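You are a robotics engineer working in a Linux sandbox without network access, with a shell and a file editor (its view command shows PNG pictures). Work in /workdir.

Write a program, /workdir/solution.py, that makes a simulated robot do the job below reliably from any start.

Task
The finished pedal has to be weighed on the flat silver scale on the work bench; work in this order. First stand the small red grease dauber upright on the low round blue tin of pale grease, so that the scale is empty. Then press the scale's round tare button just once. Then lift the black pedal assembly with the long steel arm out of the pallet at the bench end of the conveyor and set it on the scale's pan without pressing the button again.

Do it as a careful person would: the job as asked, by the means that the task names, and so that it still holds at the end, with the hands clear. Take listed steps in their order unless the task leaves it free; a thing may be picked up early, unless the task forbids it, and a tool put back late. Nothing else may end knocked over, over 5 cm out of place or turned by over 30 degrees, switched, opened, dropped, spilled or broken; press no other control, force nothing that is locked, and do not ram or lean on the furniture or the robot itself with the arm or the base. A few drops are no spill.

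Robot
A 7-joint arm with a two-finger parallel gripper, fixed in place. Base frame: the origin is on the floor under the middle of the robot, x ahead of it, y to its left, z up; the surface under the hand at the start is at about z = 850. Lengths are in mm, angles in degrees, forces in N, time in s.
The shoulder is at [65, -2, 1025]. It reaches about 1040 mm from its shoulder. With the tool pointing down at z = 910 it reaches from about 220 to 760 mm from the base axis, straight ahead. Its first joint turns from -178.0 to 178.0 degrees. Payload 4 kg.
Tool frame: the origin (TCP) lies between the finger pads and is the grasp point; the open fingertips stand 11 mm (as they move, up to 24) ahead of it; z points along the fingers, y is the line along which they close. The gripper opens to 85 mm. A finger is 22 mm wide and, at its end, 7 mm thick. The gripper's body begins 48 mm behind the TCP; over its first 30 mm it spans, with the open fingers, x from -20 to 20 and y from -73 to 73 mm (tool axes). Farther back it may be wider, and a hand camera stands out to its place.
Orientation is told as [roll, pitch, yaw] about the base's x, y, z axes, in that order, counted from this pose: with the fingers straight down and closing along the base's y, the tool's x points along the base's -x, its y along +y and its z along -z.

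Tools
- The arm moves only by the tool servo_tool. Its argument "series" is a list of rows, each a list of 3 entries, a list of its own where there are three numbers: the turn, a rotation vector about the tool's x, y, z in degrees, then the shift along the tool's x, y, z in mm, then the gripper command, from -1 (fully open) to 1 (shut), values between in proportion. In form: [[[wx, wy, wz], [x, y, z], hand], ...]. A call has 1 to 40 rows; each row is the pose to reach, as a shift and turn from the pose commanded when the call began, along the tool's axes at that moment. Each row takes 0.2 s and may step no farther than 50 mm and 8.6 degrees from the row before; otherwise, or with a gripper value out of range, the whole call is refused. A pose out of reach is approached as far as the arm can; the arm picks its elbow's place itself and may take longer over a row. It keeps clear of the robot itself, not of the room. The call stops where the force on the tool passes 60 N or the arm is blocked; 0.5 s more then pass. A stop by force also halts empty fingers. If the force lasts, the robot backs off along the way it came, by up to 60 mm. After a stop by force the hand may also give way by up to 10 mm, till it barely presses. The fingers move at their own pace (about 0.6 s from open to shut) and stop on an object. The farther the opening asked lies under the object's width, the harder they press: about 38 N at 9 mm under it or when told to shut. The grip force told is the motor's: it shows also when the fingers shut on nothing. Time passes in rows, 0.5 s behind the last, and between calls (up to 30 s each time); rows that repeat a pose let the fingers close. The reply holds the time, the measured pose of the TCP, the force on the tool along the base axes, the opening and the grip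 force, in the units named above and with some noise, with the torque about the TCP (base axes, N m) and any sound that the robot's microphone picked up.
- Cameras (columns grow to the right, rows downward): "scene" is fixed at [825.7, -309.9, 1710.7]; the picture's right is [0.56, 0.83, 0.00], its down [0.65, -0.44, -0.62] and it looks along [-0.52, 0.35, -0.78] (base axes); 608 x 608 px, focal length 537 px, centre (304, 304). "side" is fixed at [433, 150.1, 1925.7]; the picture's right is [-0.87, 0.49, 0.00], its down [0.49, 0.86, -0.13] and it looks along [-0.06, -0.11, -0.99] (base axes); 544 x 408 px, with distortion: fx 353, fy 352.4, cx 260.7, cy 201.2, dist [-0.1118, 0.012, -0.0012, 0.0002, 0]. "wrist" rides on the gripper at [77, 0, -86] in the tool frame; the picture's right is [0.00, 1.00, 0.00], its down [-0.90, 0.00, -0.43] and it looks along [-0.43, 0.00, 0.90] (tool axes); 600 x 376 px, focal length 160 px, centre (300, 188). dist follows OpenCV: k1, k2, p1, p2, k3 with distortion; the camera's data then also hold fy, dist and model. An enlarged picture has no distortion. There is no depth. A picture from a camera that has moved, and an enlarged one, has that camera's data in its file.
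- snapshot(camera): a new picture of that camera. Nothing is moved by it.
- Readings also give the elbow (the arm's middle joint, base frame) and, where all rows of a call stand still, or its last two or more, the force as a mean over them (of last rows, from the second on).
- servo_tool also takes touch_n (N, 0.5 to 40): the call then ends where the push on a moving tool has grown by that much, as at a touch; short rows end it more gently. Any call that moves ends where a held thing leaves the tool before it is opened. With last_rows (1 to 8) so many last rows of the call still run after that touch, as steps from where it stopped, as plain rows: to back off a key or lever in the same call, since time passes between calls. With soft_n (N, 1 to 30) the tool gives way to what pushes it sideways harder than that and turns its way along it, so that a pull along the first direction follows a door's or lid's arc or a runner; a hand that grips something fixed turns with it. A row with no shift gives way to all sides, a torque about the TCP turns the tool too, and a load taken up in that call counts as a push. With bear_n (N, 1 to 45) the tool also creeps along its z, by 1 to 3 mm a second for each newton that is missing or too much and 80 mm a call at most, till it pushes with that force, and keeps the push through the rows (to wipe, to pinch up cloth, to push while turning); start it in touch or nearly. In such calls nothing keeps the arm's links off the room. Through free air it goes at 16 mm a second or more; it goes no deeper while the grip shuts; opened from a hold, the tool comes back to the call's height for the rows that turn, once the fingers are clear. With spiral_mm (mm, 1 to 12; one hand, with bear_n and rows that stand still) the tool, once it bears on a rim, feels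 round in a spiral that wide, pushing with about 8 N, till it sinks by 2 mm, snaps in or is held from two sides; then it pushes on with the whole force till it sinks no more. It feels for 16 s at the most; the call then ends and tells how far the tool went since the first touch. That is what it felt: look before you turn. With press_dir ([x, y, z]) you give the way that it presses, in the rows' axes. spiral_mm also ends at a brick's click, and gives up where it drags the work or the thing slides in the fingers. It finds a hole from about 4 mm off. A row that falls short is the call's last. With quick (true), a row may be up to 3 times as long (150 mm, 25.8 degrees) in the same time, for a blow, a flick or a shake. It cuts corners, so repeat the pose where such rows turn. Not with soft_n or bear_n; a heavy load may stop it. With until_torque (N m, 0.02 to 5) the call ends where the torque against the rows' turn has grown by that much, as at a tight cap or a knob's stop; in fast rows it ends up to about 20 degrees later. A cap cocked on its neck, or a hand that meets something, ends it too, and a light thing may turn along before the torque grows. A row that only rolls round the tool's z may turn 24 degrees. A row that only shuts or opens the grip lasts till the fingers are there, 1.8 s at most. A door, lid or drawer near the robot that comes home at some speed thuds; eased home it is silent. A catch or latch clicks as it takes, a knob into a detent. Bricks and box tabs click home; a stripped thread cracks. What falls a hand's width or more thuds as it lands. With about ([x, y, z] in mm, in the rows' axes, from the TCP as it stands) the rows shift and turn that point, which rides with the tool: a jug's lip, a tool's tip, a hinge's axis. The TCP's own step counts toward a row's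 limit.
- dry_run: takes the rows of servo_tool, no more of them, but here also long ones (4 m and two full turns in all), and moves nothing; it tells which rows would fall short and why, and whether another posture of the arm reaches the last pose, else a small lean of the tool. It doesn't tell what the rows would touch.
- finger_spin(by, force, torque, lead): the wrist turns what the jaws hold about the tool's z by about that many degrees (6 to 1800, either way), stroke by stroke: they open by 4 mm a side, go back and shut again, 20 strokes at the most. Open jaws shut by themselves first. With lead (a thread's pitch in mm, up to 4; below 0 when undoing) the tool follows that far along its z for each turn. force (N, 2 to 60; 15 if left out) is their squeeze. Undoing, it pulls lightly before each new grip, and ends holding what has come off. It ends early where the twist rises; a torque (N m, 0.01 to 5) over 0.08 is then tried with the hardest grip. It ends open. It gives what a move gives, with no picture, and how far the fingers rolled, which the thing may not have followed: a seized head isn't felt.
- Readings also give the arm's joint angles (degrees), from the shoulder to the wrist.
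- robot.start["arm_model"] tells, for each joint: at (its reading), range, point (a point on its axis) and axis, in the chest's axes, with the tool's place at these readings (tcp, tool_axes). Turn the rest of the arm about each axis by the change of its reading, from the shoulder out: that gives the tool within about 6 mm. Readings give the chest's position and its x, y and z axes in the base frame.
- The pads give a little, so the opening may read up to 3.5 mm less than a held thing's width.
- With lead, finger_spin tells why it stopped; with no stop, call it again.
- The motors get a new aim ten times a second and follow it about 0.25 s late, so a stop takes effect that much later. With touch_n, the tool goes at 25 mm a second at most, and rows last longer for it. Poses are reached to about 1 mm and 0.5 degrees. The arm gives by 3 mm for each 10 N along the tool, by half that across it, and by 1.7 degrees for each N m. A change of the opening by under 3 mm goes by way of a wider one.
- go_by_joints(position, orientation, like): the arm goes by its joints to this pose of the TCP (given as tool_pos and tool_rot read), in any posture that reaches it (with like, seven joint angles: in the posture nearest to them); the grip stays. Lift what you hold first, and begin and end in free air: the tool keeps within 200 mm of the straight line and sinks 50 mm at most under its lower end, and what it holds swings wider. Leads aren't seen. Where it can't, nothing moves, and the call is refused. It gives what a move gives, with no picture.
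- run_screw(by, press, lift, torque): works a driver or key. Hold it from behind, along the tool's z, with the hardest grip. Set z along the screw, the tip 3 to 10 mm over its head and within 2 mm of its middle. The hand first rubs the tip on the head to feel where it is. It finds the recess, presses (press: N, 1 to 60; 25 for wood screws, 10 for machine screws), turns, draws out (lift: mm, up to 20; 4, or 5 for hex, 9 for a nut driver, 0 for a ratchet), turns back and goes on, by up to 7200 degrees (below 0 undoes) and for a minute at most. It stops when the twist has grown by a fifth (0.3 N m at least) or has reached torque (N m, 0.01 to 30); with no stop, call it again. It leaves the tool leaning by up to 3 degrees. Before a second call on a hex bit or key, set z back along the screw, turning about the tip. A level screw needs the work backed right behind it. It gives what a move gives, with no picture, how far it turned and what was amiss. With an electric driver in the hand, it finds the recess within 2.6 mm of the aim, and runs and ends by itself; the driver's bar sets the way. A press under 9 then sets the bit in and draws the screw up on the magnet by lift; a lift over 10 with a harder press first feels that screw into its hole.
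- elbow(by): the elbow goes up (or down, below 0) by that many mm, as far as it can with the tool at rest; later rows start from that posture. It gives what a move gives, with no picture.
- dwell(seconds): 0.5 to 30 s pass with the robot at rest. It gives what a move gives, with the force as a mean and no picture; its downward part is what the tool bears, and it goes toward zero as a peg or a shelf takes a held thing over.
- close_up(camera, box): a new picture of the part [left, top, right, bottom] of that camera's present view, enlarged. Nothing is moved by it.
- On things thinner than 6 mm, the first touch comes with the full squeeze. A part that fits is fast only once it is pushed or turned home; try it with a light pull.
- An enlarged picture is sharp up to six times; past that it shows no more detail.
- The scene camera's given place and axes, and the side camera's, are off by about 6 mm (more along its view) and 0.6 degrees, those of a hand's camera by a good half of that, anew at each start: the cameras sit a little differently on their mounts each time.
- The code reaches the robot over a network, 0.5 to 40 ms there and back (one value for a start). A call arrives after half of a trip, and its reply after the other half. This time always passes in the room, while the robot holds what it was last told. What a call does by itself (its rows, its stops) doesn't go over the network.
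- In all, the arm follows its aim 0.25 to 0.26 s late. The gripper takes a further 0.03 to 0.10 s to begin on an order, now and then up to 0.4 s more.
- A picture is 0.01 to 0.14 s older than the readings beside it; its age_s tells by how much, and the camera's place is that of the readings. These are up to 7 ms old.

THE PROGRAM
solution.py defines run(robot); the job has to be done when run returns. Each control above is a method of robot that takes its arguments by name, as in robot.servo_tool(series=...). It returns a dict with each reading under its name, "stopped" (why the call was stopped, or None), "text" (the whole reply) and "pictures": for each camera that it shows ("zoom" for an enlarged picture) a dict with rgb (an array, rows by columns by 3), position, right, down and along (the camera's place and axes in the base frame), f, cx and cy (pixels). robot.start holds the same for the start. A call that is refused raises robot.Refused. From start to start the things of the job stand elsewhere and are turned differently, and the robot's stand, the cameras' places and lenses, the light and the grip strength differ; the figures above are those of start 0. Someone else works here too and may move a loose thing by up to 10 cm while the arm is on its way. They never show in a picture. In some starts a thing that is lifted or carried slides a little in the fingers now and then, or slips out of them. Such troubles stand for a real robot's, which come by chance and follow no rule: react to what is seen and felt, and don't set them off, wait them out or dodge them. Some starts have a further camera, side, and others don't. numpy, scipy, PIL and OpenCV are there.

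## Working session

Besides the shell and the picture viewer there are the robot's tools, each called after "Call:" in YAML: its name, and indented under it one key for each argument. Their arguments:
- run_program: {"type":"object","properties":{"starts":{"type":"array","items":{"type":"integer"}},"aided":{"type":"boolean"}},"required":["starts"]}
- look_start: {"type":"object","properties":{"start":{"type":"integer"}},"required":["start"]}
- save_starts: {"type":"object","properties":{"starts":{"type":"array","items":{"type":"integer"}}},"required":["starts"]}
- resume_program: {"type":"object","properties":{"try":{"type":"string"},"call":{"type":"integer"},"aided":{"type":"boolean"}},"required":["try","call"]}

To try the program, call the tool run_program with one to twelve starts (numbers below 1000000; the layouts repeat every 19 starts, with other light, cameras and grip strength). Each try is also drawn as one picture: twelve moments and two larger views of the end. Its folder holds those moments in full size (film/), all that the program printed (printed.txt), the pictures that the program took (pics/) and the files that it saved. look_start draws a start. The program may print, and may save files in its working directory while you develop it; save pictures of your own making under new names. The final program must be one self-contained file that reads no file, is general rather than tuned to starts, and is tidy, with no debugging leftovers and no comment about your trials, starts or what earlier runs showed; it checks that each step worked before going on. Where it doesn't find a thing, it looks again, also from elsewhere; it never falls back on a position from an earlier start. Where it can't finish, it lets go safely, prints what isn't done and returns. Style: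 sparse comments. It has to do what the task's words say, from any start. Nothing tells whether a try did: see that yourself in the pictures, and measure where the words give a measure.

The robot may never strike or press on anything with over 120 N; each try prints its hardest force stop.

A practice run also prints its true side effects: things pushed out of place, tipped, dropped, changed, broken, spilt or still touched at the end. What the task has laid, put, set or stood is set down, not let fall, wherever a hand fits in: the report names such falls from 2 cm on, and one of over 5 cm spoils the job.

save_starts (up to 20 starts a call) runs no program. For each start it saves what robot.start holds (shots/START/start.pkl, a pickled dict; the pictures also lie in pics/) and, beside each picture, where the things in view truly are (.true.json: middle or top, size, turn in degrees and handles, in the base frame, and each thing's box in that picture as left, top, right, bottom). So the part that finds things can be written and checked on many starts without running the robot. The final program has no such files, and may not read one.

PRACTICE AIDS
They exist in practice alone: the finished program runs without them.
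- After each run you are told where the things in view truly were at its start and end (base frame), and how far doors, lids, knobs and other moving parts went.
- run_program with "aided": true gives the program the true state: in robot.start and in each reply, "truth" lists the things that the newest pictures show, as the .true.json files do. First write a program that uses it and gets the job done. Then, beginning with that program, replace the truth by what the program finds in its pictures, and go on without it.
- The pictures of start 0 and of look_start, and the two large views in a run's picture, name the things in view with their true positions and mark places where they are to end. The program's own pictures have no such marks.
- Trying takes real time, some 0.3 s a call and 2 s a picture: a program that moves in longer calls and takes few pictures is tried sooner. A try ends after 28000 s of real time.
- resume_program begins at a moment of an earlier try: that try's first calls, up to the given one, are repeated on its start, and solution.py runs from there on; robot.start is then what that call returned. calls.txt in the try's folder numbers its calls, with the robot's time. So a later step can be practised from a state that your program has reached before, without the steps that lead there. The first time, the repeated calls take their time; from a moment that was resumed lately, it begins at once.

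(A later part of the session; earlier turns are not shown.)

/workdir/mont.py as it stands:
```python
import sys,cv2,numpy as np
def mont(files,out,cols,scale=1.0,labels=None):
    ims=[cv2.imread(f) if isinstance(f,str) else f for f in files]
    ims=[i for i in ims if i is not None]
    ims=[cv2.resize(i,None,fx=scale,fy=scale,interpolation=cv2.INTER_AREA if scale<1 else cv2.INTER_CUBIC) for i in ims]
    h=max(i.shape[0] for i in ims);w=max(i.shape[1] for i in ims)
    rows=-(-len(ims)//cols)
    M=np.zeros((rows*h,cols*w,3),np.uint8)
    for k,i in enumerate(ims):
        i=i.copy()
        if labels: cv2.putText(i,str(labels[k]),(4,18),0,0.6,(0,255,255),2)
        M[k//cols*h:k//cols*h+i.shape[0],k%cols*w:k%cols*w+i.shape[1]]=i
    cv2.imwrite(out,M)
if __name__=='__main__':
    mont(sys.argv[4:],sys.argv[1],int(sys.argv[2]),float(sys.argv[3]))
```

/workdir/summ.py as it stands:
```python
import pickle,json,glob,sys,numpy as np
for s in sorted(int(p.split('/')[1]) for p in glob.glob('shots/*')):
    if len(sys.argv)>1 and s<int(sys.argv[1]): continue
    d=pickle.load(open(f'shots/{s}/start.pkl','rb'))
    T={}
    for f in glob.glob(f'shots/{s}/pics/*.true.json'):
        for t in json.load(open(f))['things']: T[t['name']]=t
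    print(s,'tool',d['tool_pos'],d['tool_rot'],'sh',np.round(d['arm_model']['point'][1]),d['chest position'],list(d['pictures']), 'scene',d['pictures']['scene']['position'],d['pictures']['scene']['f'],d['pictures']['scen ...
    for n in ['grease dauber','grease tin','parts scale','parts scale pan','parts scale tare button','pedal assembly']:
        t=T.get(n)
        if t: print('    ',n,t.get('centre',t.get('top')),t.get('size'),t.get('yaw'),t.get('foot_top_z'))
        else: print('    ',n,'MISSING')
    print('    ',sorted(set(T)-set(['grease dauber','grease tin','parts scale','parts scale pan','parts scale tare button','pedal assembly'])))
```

View /workdir/start0/pics/000_scene.png

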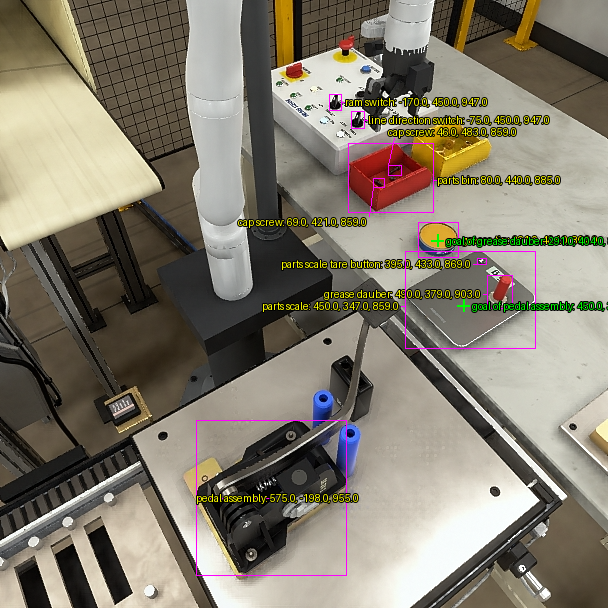

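```bash
cd /workdir && cat > vd.py <<'E'
import pickle,sys,cv2,numpy as np
from mont import mont
def load(run,s): return pickle.load(open(f'runs/{run}_start{s}/data.pkl','rb'))
if __name__=='__main__':
    d=load(sys.argv[1],sys.argv[2])
    mont([x['pic']['rgb'][:,:,::-1] for x in d],'v/m.png',4,0.75,[x['name'] for x in d])
    print([ (x['name']) for x in d])
    for t in d[0]['truth']: print(t)
    print({k:v for k,v in d[0]['pic'].items() if k!='rgb'})
E
python3 vd.py 010 3; python3 -c "
import pickle
s=pickle.load(open('shots/0/start.pkl','rb'))
print(s.keys())
for k,p in s['pictures'].items(): print(k,{a:b for a,b in p.items() if a!='rgb'})
print(s['arm_model'])
"; cat shots/0/pics/000_scene.true.json | head -c 3000
```

```text
['survey', 'dauber_far', 'dauber_near', 'dauber_in', 'dauber_held', 'tin_held', 'set', 'placed', 'scale_far', 'button_near', 'pressed', 'pedal_far', 'pedal_farz', 'pedal_near', 'pedal_held', 'pedal_high', 'pedal_over', 'pedal_over', 'pedal_low', 'end']
{'name': 'grease dauber', 'centre': [411.0, 421.0, 903.0], 'size': [36.0, 36.0, 70.0], 'yaw': -84.0, 'tilt': 0, 'foot_top_z': [868.0, 938.0]}
{'name': 'grease tin', 'centre': [291.0, 532.0, 862.0], 'size': [84.0, 84.0, 24.0], 'yaw': 126.0, 'tilt': 0, 'foot_top_z': [850.0, 874.0]}
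{'name': 'parts scale tare button', 'centre': [395.0, 482.0, 869.0], 'handles': [[395.0, 482.0, 871.0]], 'moves': 'slides', 'axis': [0.0, 0.0, -1.0], 'now': -0.0, 'shut_open': [0.0, 2.0]}
{'name': 'pedal assembly', 'centre': [575.0, -148.0, 955.0], 'size': [156.0, 200.0, 116.0], 'yaw': 180.0, 'tilt': 0, 'foot_top_z': [897.0, 1013.0]}
{'name': 'parts scale pan', 'top': [450.0, 378.0, 868.0], 'size': [146.0, 140.0], 'yaw': 180.0}
{'name': 'parts scale', 'centre': [450.0, 396.0, 859.0], 'size': [170.0, 220.0, 18.0], 'yaw': 180.0, 'tilt': 0, 'foot_top_z': [850.0, 868.0]}
{'name': 'cap screw', 'centre': [115.0, 491.0, 859.0], 'size': [13.0, 13.0, 38.0], 'yaw': -12.0, 'tilt': 94, 'foot_top_z': [849.0, 869.0]}
{'name': 'parts bin', 'centre': [80.0, 490.0, 885.0], 'size': [110.0, 170.0, 70.0], 'yaw': -180.0, 'tilt': 0, 'foot_top_z': [850.0, 920.0]}
{'name': 'cap screw', 'centre': [92.0, 529.0, 859.0], 'size': [13.0, 13.0, 38.0], 'yaw': -70.0, 'tilt': 94, 'foot_top_z': [849.0, 869.0]}
{'name': 'cap screw', 'centre': [97.0, 553.0, 859.0], 'size': [13.0, 13.0, 38.0], 'yaw': -82.0, 'tilt': 94, 'foot_top_z': [849.0, 869.0]}
{'name': 'cap screw', 'centre': [69.0, 471.0, 859.0], 'size': [13.0, 13.0, 38.0], 'yaw': 98.0, 'tilt': 94, 'foot_top_z': [849.0, 869.0]}
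{'name': 'cap screw', 'centre': [81.0, 514.0, 859.0], 'size': [13.0, 13.0, 38.0], 'yaw': 112.0, 'tilt': 94, 'foot_top_z': [849.0, 869.0]}
{'name': 'cap screw', 'centre': [46.0, 533.0, 859.0], 'size': [13.0, 13.0, 38.0], 'yaw': 4.0, 'tilt': 94, 'foot_top_z': [849.0, 869.0]}
{'name': 'black block', 'centre': [507.0, 47.0, 918.0], 'size': [72.0, 36.0, 96.0], 'yaw': 180.0, 'tilt': 0, 'foot_top_z': [870.0, 966.0]}
{'position': array([ 284.3,  387.2, 1217.4]), 'right': array([-0.1714,  0.9852, -0.0051]), 'down': array([0.8906, 0.1572, 0.4267]), 'along': array([ 0.4211,  0.0686, -0.9044]), 'f': 160.4, 'cx': 300.0, 'cy': 188.0, 'age_s': 0.033}
dict_keys(['stopped', 'text', 't', 'tool_pos', 'tool_rot', 'force', 'wrist_torque', 'grip_width', 'finger_force', 'joint angles', 'elbow', 'chest position', 'chest axes', 'pictures', 'arm_model'])
scene {'position': array([ 825.7, -309.9, 1710.7]), 'right': array([0.5593, 0.8289, 0.    ]), 'down': array([ 0.648 , -0.4372, -0.6236]), 'along': array([-0.517 ,  0.3488, -0.7817]), 'f': 537.0, 'cx': 304.0, 'cy': 304.0, 'age_s': 0.104}
wrist {'position': array([  92.8,  336.1, 1214.1]), 'right': array([ 1.0e-04,  1.0e+00, -1.3e-03]), 'down': array([9.024e-01, 5.000e-04, 4.309e-01]), 'along': array([ 0.4309, -0.0011, -0.9024]), 'f': 160.4, 'cx': 300.0, 'cy': 188.0, 'age_s': 0.037}
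side {'position': array([ 433. ,  150.1, 1925.7]), 'right': array([-0.8711,  0.4912,  0.    ]), 'down': array([ 0.487 ,  0.8637, -0.1296]), 'along': array([-0.0637, -0.1129, -0.9916]), 'f': 353.0, 'cx': 260.7, 'cy': 201.2, 'fy': 352.4, 'dist': array([-0.1118,  0.012 , -0.0012,  0.0002,  0.    ]), 'model': 'radial', 'age_s': 0.085}
{'at': [71.42, 5.32, -0.28, 85.79, 0.02, 88.9, 108.27], 'range': [[-175.0, 175.0], [-126.0, 126.0], [-175.0, 175.0], [2.0, 145.0], [-175.0, 175.0], [-117.0, 117.0], [-175.0, 175.0]], 'point': [[60.0, 0.0, -128.4], [65.1, -1.7, 0.0], [77.4, 14.7, 209.5], [77.5, 35.2, 419.0], [136.9, 235.1, 414.9], [170.0, 335.7, 412.9], [169.8, 335.7, 245.4]], 'axis': [[0.0, 0.0, 1.0], [-0.9479, 0.3185, 0.0], [-0.0295, -0.0879, -0.9957], [-0.9495, 0.3139, 0.0005], [-0.3139, -0.9493, 0.0194], [-0.9495, 0.3139, 0.0001], [0.0001, 0.0002, 1.0]], 'slides': [False, False, False, False, False, False, False], 'tcp': [169.8, 335.7, 103.4], 'tool_axes': [[-1.0, 0.0005, 0.0001], [0.0005, 1.0, -0.0002], [-0.0001, -0.0002, -1.0]]}
{"time_s": 0.0, "things": [{"name": "grease dauber", "centre": [490.0, 379.0, 903.0], "size": [36.0, 36.0, 70.0], "yaw": -51.0, "tilt": 0, "foot_top_z": [868.0, 938.0], "box": [487, 275, 512, 308]}, {"name": "grease tin", "centre": [291.0, 404.0, 862.0], "size": [84.0, 84.0, 24.0], "yaw": 108.0, "tilt": 0, "foot_top_z": [850.0, 874.0], "box": [418, 222, 458, 257]}, {"name": "parts scale tare button", "centre": [395.0, 433.0, 869.0], "handles": [[395.0, 433.0, 871.0]], "moves": "slides", "axis": [0.0, 0.0, -1.0], "now": -0.0, "shut_open": [0.0, 2.0], "box": [477, 258, 486, 264]}, {"name": "pedal assembly", "centre": [575.0, -198.0, 955.0], "size": [156.0, 200.0, 116.0], "yaw": 180.0, "tilt": 0, "foot_top_z": [897.0, 1013.0], "box": [196, 420, 346, 575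]}, {"name": "parts scale pan", "top": [450.0, 329.0, 868.0], "size": [146.0, 140.0], "yaw": 180.0}, {"name": "parts bin", "centre": [80.0, 440.0, 885.0], "size": [110.0, 170.0, 70.0], "yaw": 180.0, "tilt": 0, "foot_top_z": [850.0, 920.0], "box": [348, 143, 433, 212]}, {"name": "cap screw", "centre": [115.0, 441.0, 859.0], "size": [13.0, 13.0, 38.0], "yaw": -12.0, "tilt": 94, "foot_top_z": [849.0, 869.0]}, {"name": "cap screw", "centre": [69.0, 421.0, 859.0], "size": [13.0, 13.0, 38.0], "yaw": 98.0, "tilt": 94, "foot_top_z": [849.0, 869.0], "box": [373, 178, 384, 187]}, {"name": "cap screw", "centre": [82.0, 464.0, 859.0], "size": [13.0, 13.0, 38.0], "yaw": 112.0, "tilt": 94, "foot_top_z": [849.0, 869.0]}, {"name": "cap screw", "centre": [93.0, 479.0, 859.0], "size": [13.0, 13.0, 38.0], "yaw": -70.0, "tilt": 94, "foot_top_z": [849.0, 869.0]}, {"name": "cap screw", "centre": [98.0, 503.0, 859.0], "size": [13.0, 13.0, 38.0], "yaw": -82.0, "tilt": 94, "foot_top_z": [849.0, 869.0]}, {"name": "line direction switch", "centre": [-75.0, 450.0, 947.0], "handles": [[-75.0, 450.0, 955.0]], "moves": "turns", "axis": [0.0, 0.0, -1.0], "pivot": [-75.0, 450.0, 935.0], "now": -40.0, "shut_open": [-40.0, 40.0], "box": [351, 111, 364, 128]}, {"name": "cap screw", "centre": [46.0, 483.0, 859.0], "size": [13.0, 13.0, 38.0], "yaw": 4.0, "tilt": 94, "foot_top_z": [849.0, 869.0], "box": [388, 165, 401, 175]}, {"name": "parts scale", "centre": [450.0, 347.0, 859.0], "size": [170.0, 220.0, 18.0], "yaw": 180.0, "tilt": 0, "foot_top_z": [850.0, 868.0], "box": [405, 251, 535, 348]}, {"name": "pivot bush", "centre": [116.0, 628.0, 864.0], "size": [27.0, 27.0, 20.0], "yaw": 139.0, "tilt": 104, "foot_top_z": [844.0, 883.0]}, {"name": "ram switch", "centre": [-170.0, 450.0, 947.0], "handles": [[-170.0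, 450.0, 955.0]], "moves": "turns", "axis": [0.0, 0.0, -1.0], "pivot": [-170.0, 450.0, 935.0], "now": -40.0, "shut_open": [-40.0, 40.0], "box": [329, 94, 341, 110]}]}
```

View /workdir/v/m.png

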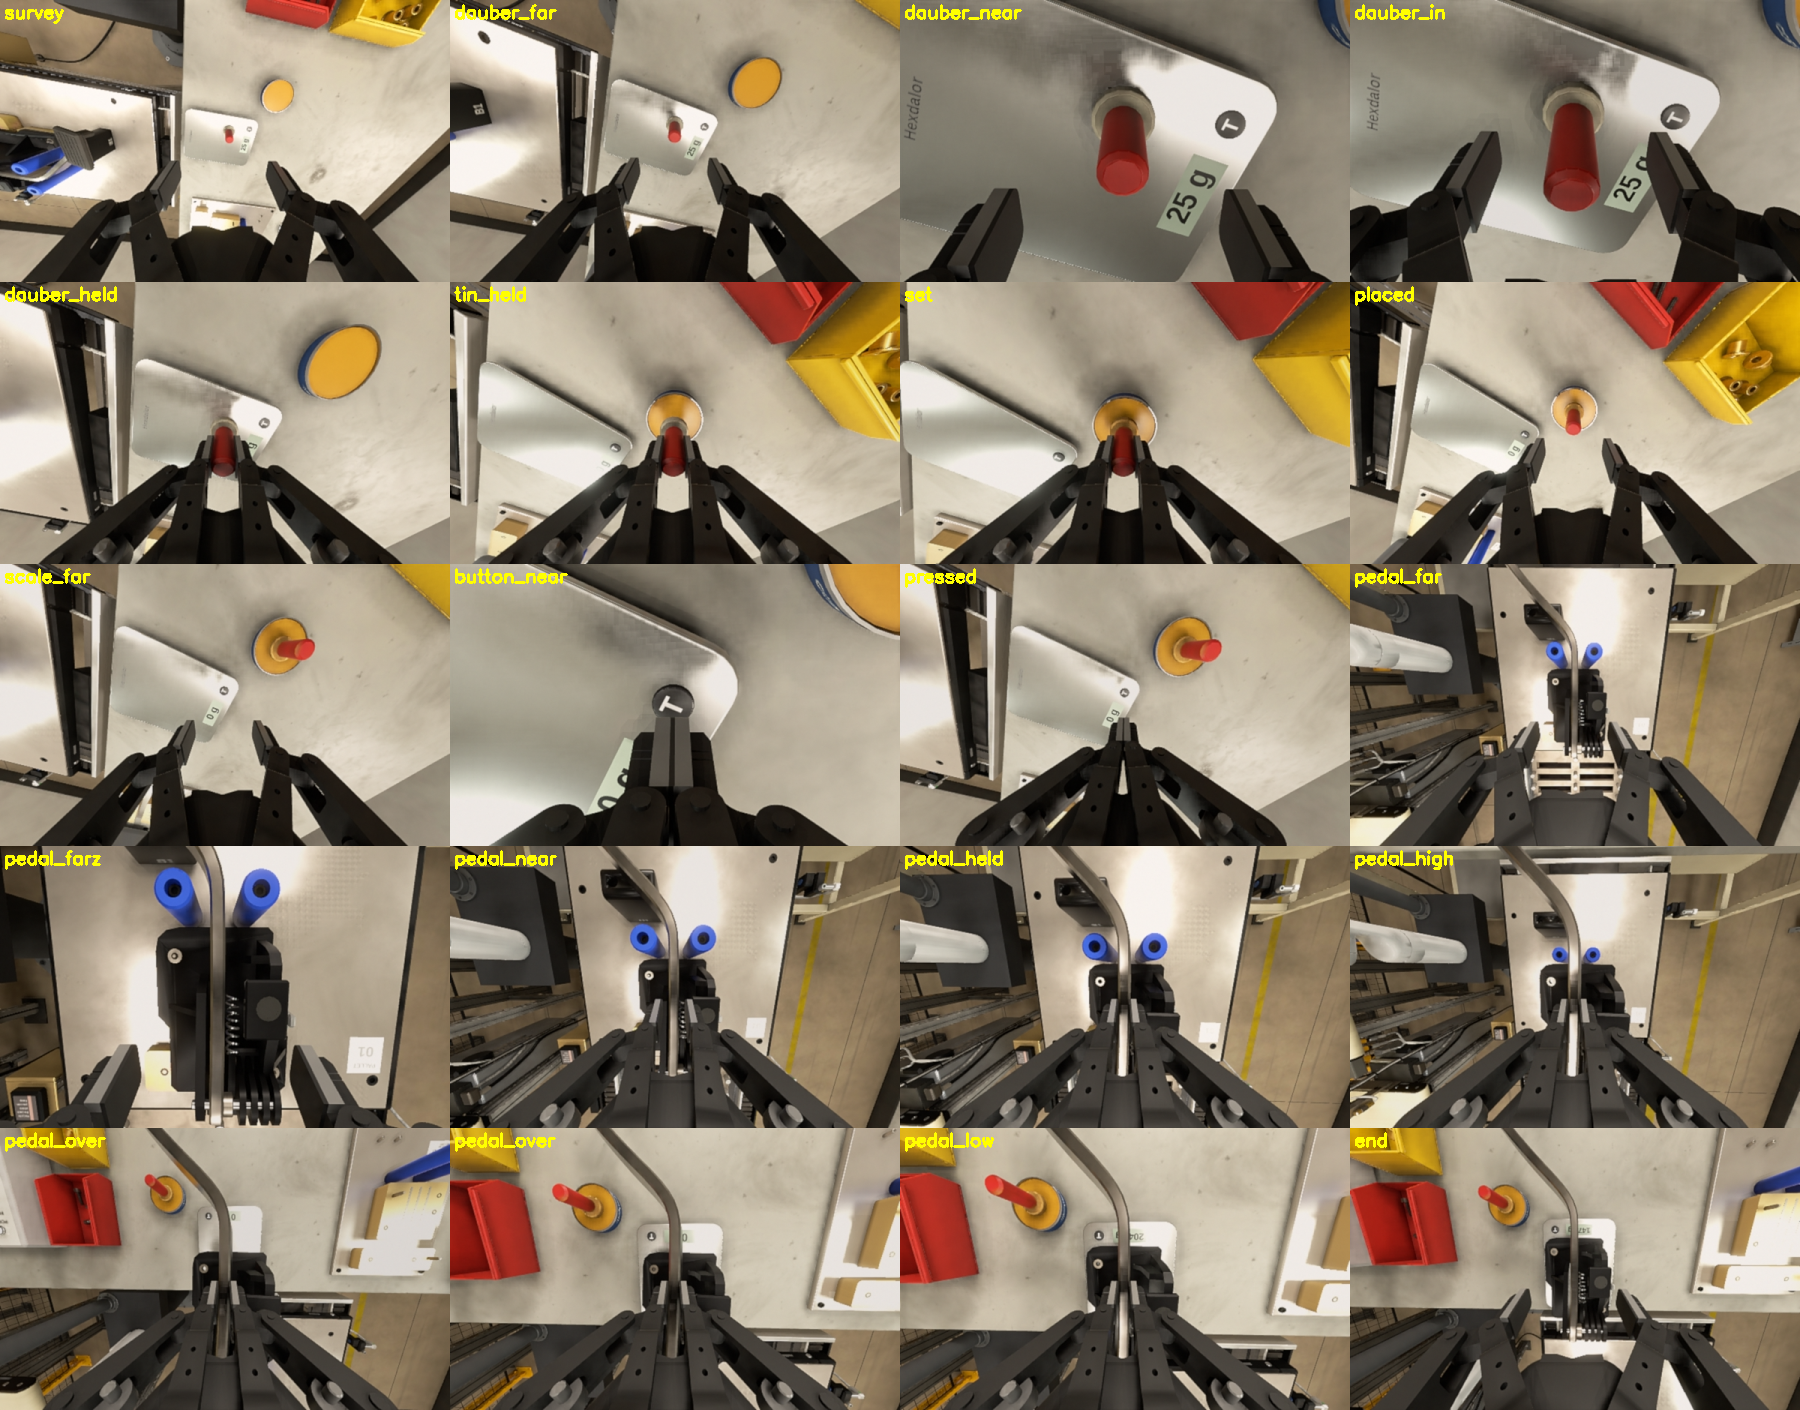

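```bash
cd /workdir && cat runs/012_start9/log.txt; grep -h moved runs/010_start*/printed.txt | grep -v pedal | awk '{print}' | grep -v "at dauber_held\|at tin_held\|at set\|at placed" | cut -c1-170; python3 summ.py | head -40
```

```text
== 15 54 0 0 [ -7.1  53.6 988.9] [2.93, -0.27, -0.05] [-0.04, -0.06, -0.06]
   7 [ -7.4  53.6 989.4] [3.54, -1.58, -10.95] [-0.06, -0.14, 0.04]
   10 [ -7.8  53.4 990. ] [4.19, -1.38, -14.15] [-0.05, -0.32, 0.05]
   13 [ -8.2  53.7 995.9] [1.88, -1.9, -15.74] [-0.17, -0.29, 0.01]
   16 [  -7.4   53.  1005.9] [0.51, -0.97, -7.68] [-0.16, -0.04, 0.0]
   [ 0.  -0.4  0. ] [0. 0. 0.]
== 15 54 0.7 0 [ -7.3  54.2 989.6] [3.65, 0.36, -0.15] [-0.06, -0.05, 0.04]
   7 [ -7.3  54.2 990. ] [3.91, 0.31, -9.39] [0.03, -0.28, 0.01]
   10 [ -7.3  54.2 990.1] [2.71, 0.24, -13.72] [0.04, -0.4, 0.06]
   13 [ -7.6  54.2 993.6] [3.11, -0.17, -15.1] [0.03, -0.47, 0.01]
   16 [ -7.8  54.1 996. ] [3.33, -0.52, -15.3] [0.0, -0.55, 0.06]
   [-1.  -0.4  5. ] [-1. -1.  5.]
== 15 54 1.4 0 [ -7.2  54.1 988.9] [2.5, -0.36, -0.12] [-0.17, -0.06, -0.03]
   7 [ -7.   54.1 989. ] [4.23, -1.44, -11.98] [-0.16, -0.48, -0.04]
   10 [ -7.1  53.8 989.5] [4.06, -1.38, -15.81] [-0.14, -0.61, 0.05]
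   13 [ -7.2  54.2 992.4] [4.29, -1.44, -15.57] [-0.14, -0.58, 0.01]
   16 [ -7.7  54.2 995.6] [5.26, -0.95, -15.38] [-0.12, -0.65, 0.0]
   [-1.  -0.4  5. ] [-1.  0.  6.]
== 15 54 2.1 0 [ -7.3  54.6 989. ] [3.03, -0.21, -0.27] [0.01, -0.05, 0.0]
   7 [ -6.9  54.6 989.1] [4.89, 0.06, -11.58] [-0.14, -0.69, -0.02]
   10 [ -6.9  54.5 990.2] [5.34, -0.61, -14.28] [-0.05, -0.68, -0.05]
   13 [ -7.1  54.7 992.4] [4.55, -0.15, -17.5] [-0.02, -0.64, -0.01]
   16 [ -6.9  55.  996.2] [4.72, -0.04, -15.3] [-0.04, -0.65, -0.01]
   [0.  0.6 4. ] [0. 0. 6.]
== 15 48 1.2 0 [ -7.1  48.5 989.1] [3.2, -0.33, 0.03] [-0.03, -0.04, -0.03]
   7 [ -6.9  48.5 989.3] [5.99, -0.31, -11.44] [-0.2, -0.39, 0.01]
   10 [ -7.4  48.6 990.2] [4.38, -0.71, -14.84] [-0.11, -0.55, 0.02]
   13 [ -7.6  48.8 993.1] [4.54, 0.13, -15.26] [-0.09, -0.6, -0.01]
   16 [ -7.4  49.1 996.1] [3.71, -0.52, -15.64] [-0.1, -0.5, 0.02]
   [-1.   0.6  5. ] [-1.  0.  7.]
== 15 60 1.2 0 [ -7.1  60.1 989.2] [2.74, -0.13, -0.14] [0.01, 0.01, -0.03]
   7 [ -7.   60.1 989.5] [5.12, -1.21, -11.69] [0.08, -0.38, 0.02]
   10 [ -7.5  59.9 990. ] [3.92, -1.32, -14.69] [-0.04, -0.54, 0.06]
   13 [ -7.2  59.9 993.1] [3.79, -1.92, -15.97] [-0.01, -0.58, 0.04]
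   16 [ -7.4  59.8 995.9] [4.43, -2.16, -15.51] [-0.1, -0.59, 0.06]
   [-1.  -0.4  6. ] [-1. -1.  6.]
== 15 54 1.2 2 [ -7.1  55.2 988.9] [-1.98, 0.91, 0.24] [-0.02, 0.02, -0.05]
   7 [ -6.4  54.8 990.5] [0.68, -0.89, -14.49] [-0.08, -0.24, 0.01]
   10 [ -6.1  55.1 994.3] [0.06, -1.5, -14.2] [-0.11, -0.18, -0.04]
   13 [  -6.7   54.4 1001.7] [0.91, -0.84, -14.48] [-0.05, -0.23, 0.09]
   16 [  -7.6   55.  1004.5] [0.06, -0.01, -14.27] [-0.09, -0.27, 0.07]
   [-1.  -0.4 17. ] [ 0.  0. 15.]
== 15 54 1.2 -2 [ -7.4  53.6 989.9] [7.44, -1.17, -0.12] [0.02, -0.08, -0.03]
   7 [ -7.2  53.7 990.6] [6.89, -1.61, -10.88] [-0.08, -0.57, 0.07]
   10 [ -8.5  53.7 991.2] [6.62, -1.45, -15.2] [-0.05, -0.67, 0.07]
   13 [ -8.5  54.1 992.7] [6.82, -1.79, -16.53] [-0.02, -0.7, 0.06]
   16 [ -8.6  54.5 995.3] [6.08, -0.81, -17.08] [0.01, -0.61, 0.05]
   [-3.   0.6 -3. ] [-2.  0.  3.]
== 0 54 1.2 0 [ -7.4  54.7 989.4] [3.36, -0.23, -0.18] [0.06, -0.18, 0.04]
   7 [ -7.3  54.9 989.8] [5.43, -1.48, -11.8] [0.04, -0.38, 0.01]
   10 [ -7.6  54.6 990.2] [4.75, -0.13, -15.26] [0.04, -0.61, 0.03]
   13 [ -7.8  54.7 993.3] [5.0, -0.04, -15.64] [0.01, -0.61, -0.03]
   16 [ -8.1  55.  997.1] [5.07, 0.15, -15.22] [0.01, -0.66, -0.03]
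   [-2.   0.6  4. ] [-1.  0.  7.]
   moved grease dauber [354. 619. 903.] [381. 569. 903.] 0 -44.0 at dauber_near 6.3 tcp [345.5 613.  975. ]
   moved grease dauber [560. 490. 903.] [528. 438. 903.] 0 -33.0 at dauber_near 5.7 tcp [547.4 487.3 972.6]
   moved grease dauber [443. 435. 903.] [485. 510. 903.] 0 16.0 at dauber_near 9.4 tcp [431.1 431.9 972.7]
   moved grease dauber [485. 510. 903.] [490. 519. 903.] 0 16.0 at dauber_far 10.8 tcp [ 462.2  501.8 1022.2]
0 tool [169.8, 335.4, 1128.3] [0.0, 0.0, 0.0] sh [65. -2.  0.] [0.0, 0.0, 1024.8] ['scene', 'wrist', 'side'] scene [ 825.7 -309.9 1710.7] 537.0 (608, 608, 3) 160.4 (376, 600, 3)
     grease dauber [490.0, 379.0, 903.0] [36.0, 36.0, 70.0] -51.0 [868.0, 938.0]
     grease tin [291.0, 404.0, 862.0] [84.0, 84.0, 24.0] 108.0 [850.0, 874.0]
     parts scale [450.0, 347.0, 859.0] [170.0, 220.0, 18.0] 180.0 [850.0, 868.0]
     parts scale pan [450.0, 329.0, 868.0] [146.0, 140.0] 180.0 None
     parts scale tare button [395.0, 433.0, 869.0] None None None
     pedal assembly [575.0, -198.0, 955.0] [156.0, 200.0, 116.0] 180.0 [897.0, 1013.0]
     ['cap screw', 'line direction switch', 'parts bin', 'pivot bush', 'ram switch']
1 tool [362.0, 104.2, 1181.5] [0.0, -0.1, -0.1] sh [65.  3.  0.] [0.0, 0.0, 1024.8] ['scene', 'wrist', 'side'] scene [1042.7  525.  2007.4] 684.8 (608, 608, 3) 160.4 (376, 600, 3)
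     grease dauber [439.0, 442.0, 903.0] [36.0, 36.0, 70.0] 171.0 [868.0, 938.0]
     grease tin [183.0, 316.0, 862.0] [84.0, 84.0, 24.0] 9.0 [850.0, 874.0]
     parts scale MISSING
     parts scale pan [400.0, 442.0, 868.0] [146.0, 140.0] 180.0 None
     parts scale tare button [345.0, 546.0, 869.0] None None None
     pedal assembly [525.0, -198.0, 955.0] [156.0, 200.0, 116.0] 180.0 [897.0, 1013.0]
     ['black block', 'fixture pallet', 'pedal arm']
2 tool [420.2, 186.4, 1183.4] [0.0, 0.0, -0.1] sh [61. -5.  0.] [0.0, 0.2, 1024.8] ['scene', 'wrist', 'side'] scene [ 765.4  560.1 1778.8] 495.2 (608, 608, 3) 160.4 (376, 600, 3)
     grease dauber [430.0, 470.0, 903.0] [36.0, 36.0, 70.0] 155.0 [868.0, 938.0]
     grease tin [175.0, 419.0, 862.0] [84.0, 84.0, 24.0] 109.0 [850.0, 874.0]
     parts scale MISSING
     parts scale pan [400.0, 534.0, 868.0] [146.0, 140.0] 180.0 None
     parts scale tare button [345.0, 638.0, 869.0] None None None
     pedal assembly [525.0, -98.0, 955.0] [156.0, 200.0, 116.0] 180.0 [897.0, 1013.0]
     ['black block', 'fixture pallet', 'pedal arm']
3 tool [345.3, 149.2, 1192.0] [0.0, 0.0, 0.0] sh [62. -5.  0.] [-0.1, 0.1, 1024.7] ['scene', 'wrist', 'side'] scene [ 929.6  383.1 1757.2] 489.5 (608, 608, 3) 160.4 (376, 600, 3)
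     grease dauber [411.0, 421.0, 903.0] [36.0, 36.0, 70.0] -84.0 [868.0, 938.0]
     grease tin [291.0, 532.0, 862.0] [84.0, 84.0, 24.0] 126.0 [850.0, 874.0]
     parts scale [450.0, 396.0, 859.0] [170.0, 220.0, 18.0] 180.0 [850.0, 868.0]
     parts scale pan [450.0, 378.0, 868.0] [146.0, 140.0] 180.0 None
     parts scale tare button [395.0, 482.0, 869.0] None None None
     pedal assembly [575.0, -148.0, 955.0] [156.0, 200.0, 116.0] 180.0 [897.0, 1013.0]
     ['black block', 'pedal arm']
4 tool [336.4, 168.4, 1212.1] [0.0, 0.0, -0.1] sh [63. -5.  0.] [-0.0, -0.0, 1024.7] ['scene', 'wrist', 'side'] scene [ 978.2  580.9 1515.1] 494.4 (608, 608, 3) 160.4 (376, 600, 3)
     grease dauber [401.0, 510.0, 903.0] [36.0, 36.0, 70.0] -19.0 [868.0, 938.0]
     grease tin [199.0, 532.0, 862.0] [84.0, 84.0, 24.0] 86.0 [850.0, 874.0]
     parts scale MISSING
     parts scale pan [368.0, 462.0, 868.0] [146.0, 140.0] 180.0 None
     parts scale tare button [313.0, 566.0, 869.0] None None None
     pedal assembly [525.0, -98.0, 955.0] [156.0, 200.0, 116.0] 180.0 [897.0, 1013.0]
     ['black block', 'fixture pallet', 'pedal arm']
```

```bash
cd /workdir && cat > aided2.py <<'E'
import numpy as np, cv2, pickle
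from scipy.spatial.transform import Rotation as Rot
np.set_printoptions(precision=2,suppress=True,linewidth=200)
DOWN = np.diag([-1.0, 1.0, -1.0]); UP=np.array([0,0,1.])
SH=np.array([60,0,1025.])
def tool(yaw,tilt=0,roll=0):
    return Rot.from_euler('ZYX',[yaw,-tilt,roll],degrees=True).as_matrix()@DOWN
def reach(p,R): return np.linalg.norm(np.array(p)-309.5*R[:,2]-SH)
def azim(p): return np.degrees(np.arctan2(p[1],p[0]-60))
def lean(*ps):
    for t in range(0,40,2):
        if all(reach(p,tool(azim(p)-30,t))<695 for p in ps): return t
    return 40
class Arm:
    def __init__(s,robot):
        s.r=robot; s.opening=85; s.take(robot.start)
    def take(s,rep):
        s.last=rep; s.p=np.array(rep['tool_pos'],float)
        s.R=Rot.from_euler('xyz',rep['tool_rot'],degrees=True).as_matrix()@DOWN
        s.F=np.array(rep.get('mean force',rep['force'])); s.T=np.array(rep['wrist_torque']); s.w=rep['grip_width']
        return rep
    def shift(s,d=(0,0,0),w=(0,0,0),step=40,turn=7.5,hold=1,opening=None,**kw):
        if opening is not None: s.opening=opening
        d=s.R.T@np.array(d,float); w=s.R.T@np.array(w,float)
        n=int(min(40-hold,max(1,np.ceil(np.linalg.norm(d)/step),np.ceil(np.linalg.norm(w)/turn))))
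        rows=[[(w*k/n).tolist(),(d*k/n).tolist(),1-2*s.opening/85] for k in list(range(1,n+1))+[n]*hold]
        return s.take(s.r.servo_tool(series=rows,**kw))
    def go(s,p,R=None,**kw):
        w=(0,0,0) if R is None else Rot.from_matrix(R@s.R.T).as_rotvec(degrees=True)
        return s.shift(np.array(p)-s.p,w,**kw)
def run(robot):
    a=Arm(robot); K={}; data=[]; L=open('log.txt','w',buffering=1)
    def upd(r,name):
        T={t['name']:t for t in r.get('truth',[])}
        for n in ['grease dauber','grease tin','parts scale pan','parts scale tare button','pedal assembly']:
            if n in T:
                c=np.array(T[n].get('centre',T[n].get('top')))
                if n in K and np.linalg.norm(c-K[n])>3: print('   moved',n,K[n],c,T[n].get('tilt'),T[n].get('yaw'),'at',name,file=L)
                K[n]=c
        return T
    def shot(name,X=None,half=100):
        if X is None: r=robot.snapshot(camera='wrist')
        else:
            d=a.R.T@(np.array(X)-a.p)-[77,0,-86]; z=d@[-.4305,0,.9026]
            uv=np.array([300+160.4*d[1]/z,188+160.4*(d@[-.9026,0,-.4305])/z]); h=min(188,half*160.4/z)
            u=np.clip(uv[0],h*1.596,600-h*1.596); v=np.clip(uv[1],h,376-h)
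            r=robot.close_up(camera='wrist',box=[int(max(0,u-h*1.596)),int(max(0,v-h)),int(min(600,u+h*1.596)),int(min(376,v+h))])
        T=upd(r,name)
        data.append(dict(name=name,pic=list(r['pictures'].values())[0],truth=r.get('truth'),p=a.p.copy(),R=a.R.copy(),w=a.w))
        pickle.dump(data,open('data.pkl','wb'))
        return T
    def lg(n,r):
        odd=[l[:75] for l in r['text'].split('\n') if l.startswith(('heard','stopped','out of'))]
        print(n,r['t'],a.p,a.F,a.T,a.w,r['finger_force'],odd,file=L); return r
    def lost(n):
        print('LOST',n,a.last['t'],a.p); robot.dwell(seconds=1); shot('lost'); upd(robot.snapshot(camera='scene'),'lost'); print(K['grease dauber'],K['pedal assembly'])
    upd(robot.start,'start')
    lg('up',a.go([a.p[0],a.p[1],max(a.p[2],1130)]))
    lg('survey',a.go([360,400,1130.],tool(10,0))); shot('survey')
    for attempt in range(4):
        D=K['grease dauber'];G=K['grease tin']; t=lean(D+[0,0,100],G+[0,0,130])
        R=tool(azim(D)-30,t)
        lg('hover',a.go(D+[0,0,22]-110*R[:,2],R,opening=70))
        lg('near',a.go(D+[0,0,22]-50*R[:,2],R,step=20)); shot('dauber_near',D,130)
        if np.linalg.norm(K['grease dauber']-D)>5: continue
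        lg('down',a.go(D+[0,0,20],step=15)); shot('dauber_in',D,70)
        if np.linalg.norm(K['grease dauber']-D)>5: continue
        lg('shut',a.shift(opening=0,hold=3))
        r=lg('lift',a.shift([0,0,22],step=10,hold=2))
        if a.w<10: return lost('dauber lift')
        for k in range(3):
            G=K['grease tin']
            r=lg('go',a.go([G[0],G[1],a.p[2]],tool(azim(G)-30,t),step=20,hold=2)); shot('tin_held',G,90)
            if a.w<10 or r['stopped']: return lost('dauber carry')
            if np.linalg.norm(K['grease tin']-G)<5: break
        lg('touch',a.shift([0,0,-35],step=2,touch_n=3))
        if a.w<10: return lost('dauber set')
        lg('open',a.shift(opening=60,hold=2))
        lg('up',a.shift(-70*a.R[:,2],step=20)); shot('placed')
        break
    for k in range(3):
        B=K['parts scale tare button']; t=lean(B+[0,0,130]); R=tool(azim(B)-30,t)
        lg('hover',a.go([B[0],B[1],1000],R)); shot('scale_far',B+[40,-50,0],130)
        if np.linalg.norm(K['parts scale tare button']-B)<5: break
    B=K['parts scale tare button'];R=tool(azim(B)-30,lean(B+[0,0,40]))
    lg('near',a.go(B+[0,0,25]-22*R[:,2],R,opening=0,hold=2))
    lg('near',a.go(B+[0,0,15]-22*R[:,2],R))
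    lg('press',a.shift([0,0,-22],step=1.5,touch_n=8))
    lg('up',a.shift([0,0,100],step=20))
    P=K['pedal assembly']; g=P+[-6.5,54,34]
    lg('up',a.go([a.p[0]*0.8,a.p[1]*0.8,1100]))
    R=tool(-90,-15)
    lg('over',a.go([g[0],g[1]-40,1110],R,opening=70)); shot('pedal_far')
    P=K['pedal assembly']; g=P+[-6.5,54,34]
    lg('over',a.go(g-70*R[:,2],R,opening=50,hold=2)); shot('pedal_near',P+[0,50,40],90)
    lg('over',a.go(g-48*R[:,2],R,opening=18,hold=2))
    lg('down',a.go(g,step=4,touch_n=6,hold=3)); F0=a.F.copy()
    lg('shut',a.shift(opening=0,hold=4)); z0=a.p[2]
    for k in range(3):
        f=(a.F-F0)*[1,0,0]
        if abs(f[0])<0.7: break
        lg('null',a.shift(0.5*f,hold=3))
    lg('take',a.shift([0.8,0,7],[0,1.2,0],step=2,hold=3))
    for k in range(25):
        f=(a.F-F0)
        if a.w<5: return lost('pedal pins')
        if a.p[2]-z0>22: break
        if f[2]<-17.5:
            lg('ease',a.shift([0.5*f[0],0.3*f[1],-2],[0,np.clip((a.T[1]+0.17)*3,-.7,.7),0],hold=3))
        else: lg('rise',a.shift([0.5*f[0],0.3*f[1],3],step=1,hold=3))
    else: print('JAM'); shot('jam'); return
    r=lg('lift',a.shift([0,0,z0+125-a.p[2]],step=15,hold=3))
    if a.w<5 or r['stopped']: return lost('pedal lift')
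    shot('pedal_high')
    for k in range(3):
        S=K['parts scale pan'];q=S+[-7,54-22,92]
        r=lg('carry',a.go([q[0],q[1],1010] if k else [q[0],q[1]-60,1100],step=25,hold=3))
        if a.w<5 or r['stopped']: return lost('pedal carry')
        shot('pedal_over')
        if k and np.linalg.norm(K['parts scale pan']-S)<5: break
    r=lg('lower',a.go(q+[0,0,22],step=10,hold=3))
    if a.w<5 or r['stopped']: return lost('pedal lower')
    lg('touch',a.shift([0,0,-40],step=2,touch_n=11))
    lg('rest',a.shift(hold=3))
    lg('open',a.shift(opening=18,hold=2))
    lg('up',a.shift(-70*a.R[:,2],step=10)); lg('open',a.shift(opening=85)); shot('end')
    print('done',K['pedal assembly']-K['parts scale pan'])
E
cp aided2.py solution.py
```

```text
(no output)
```

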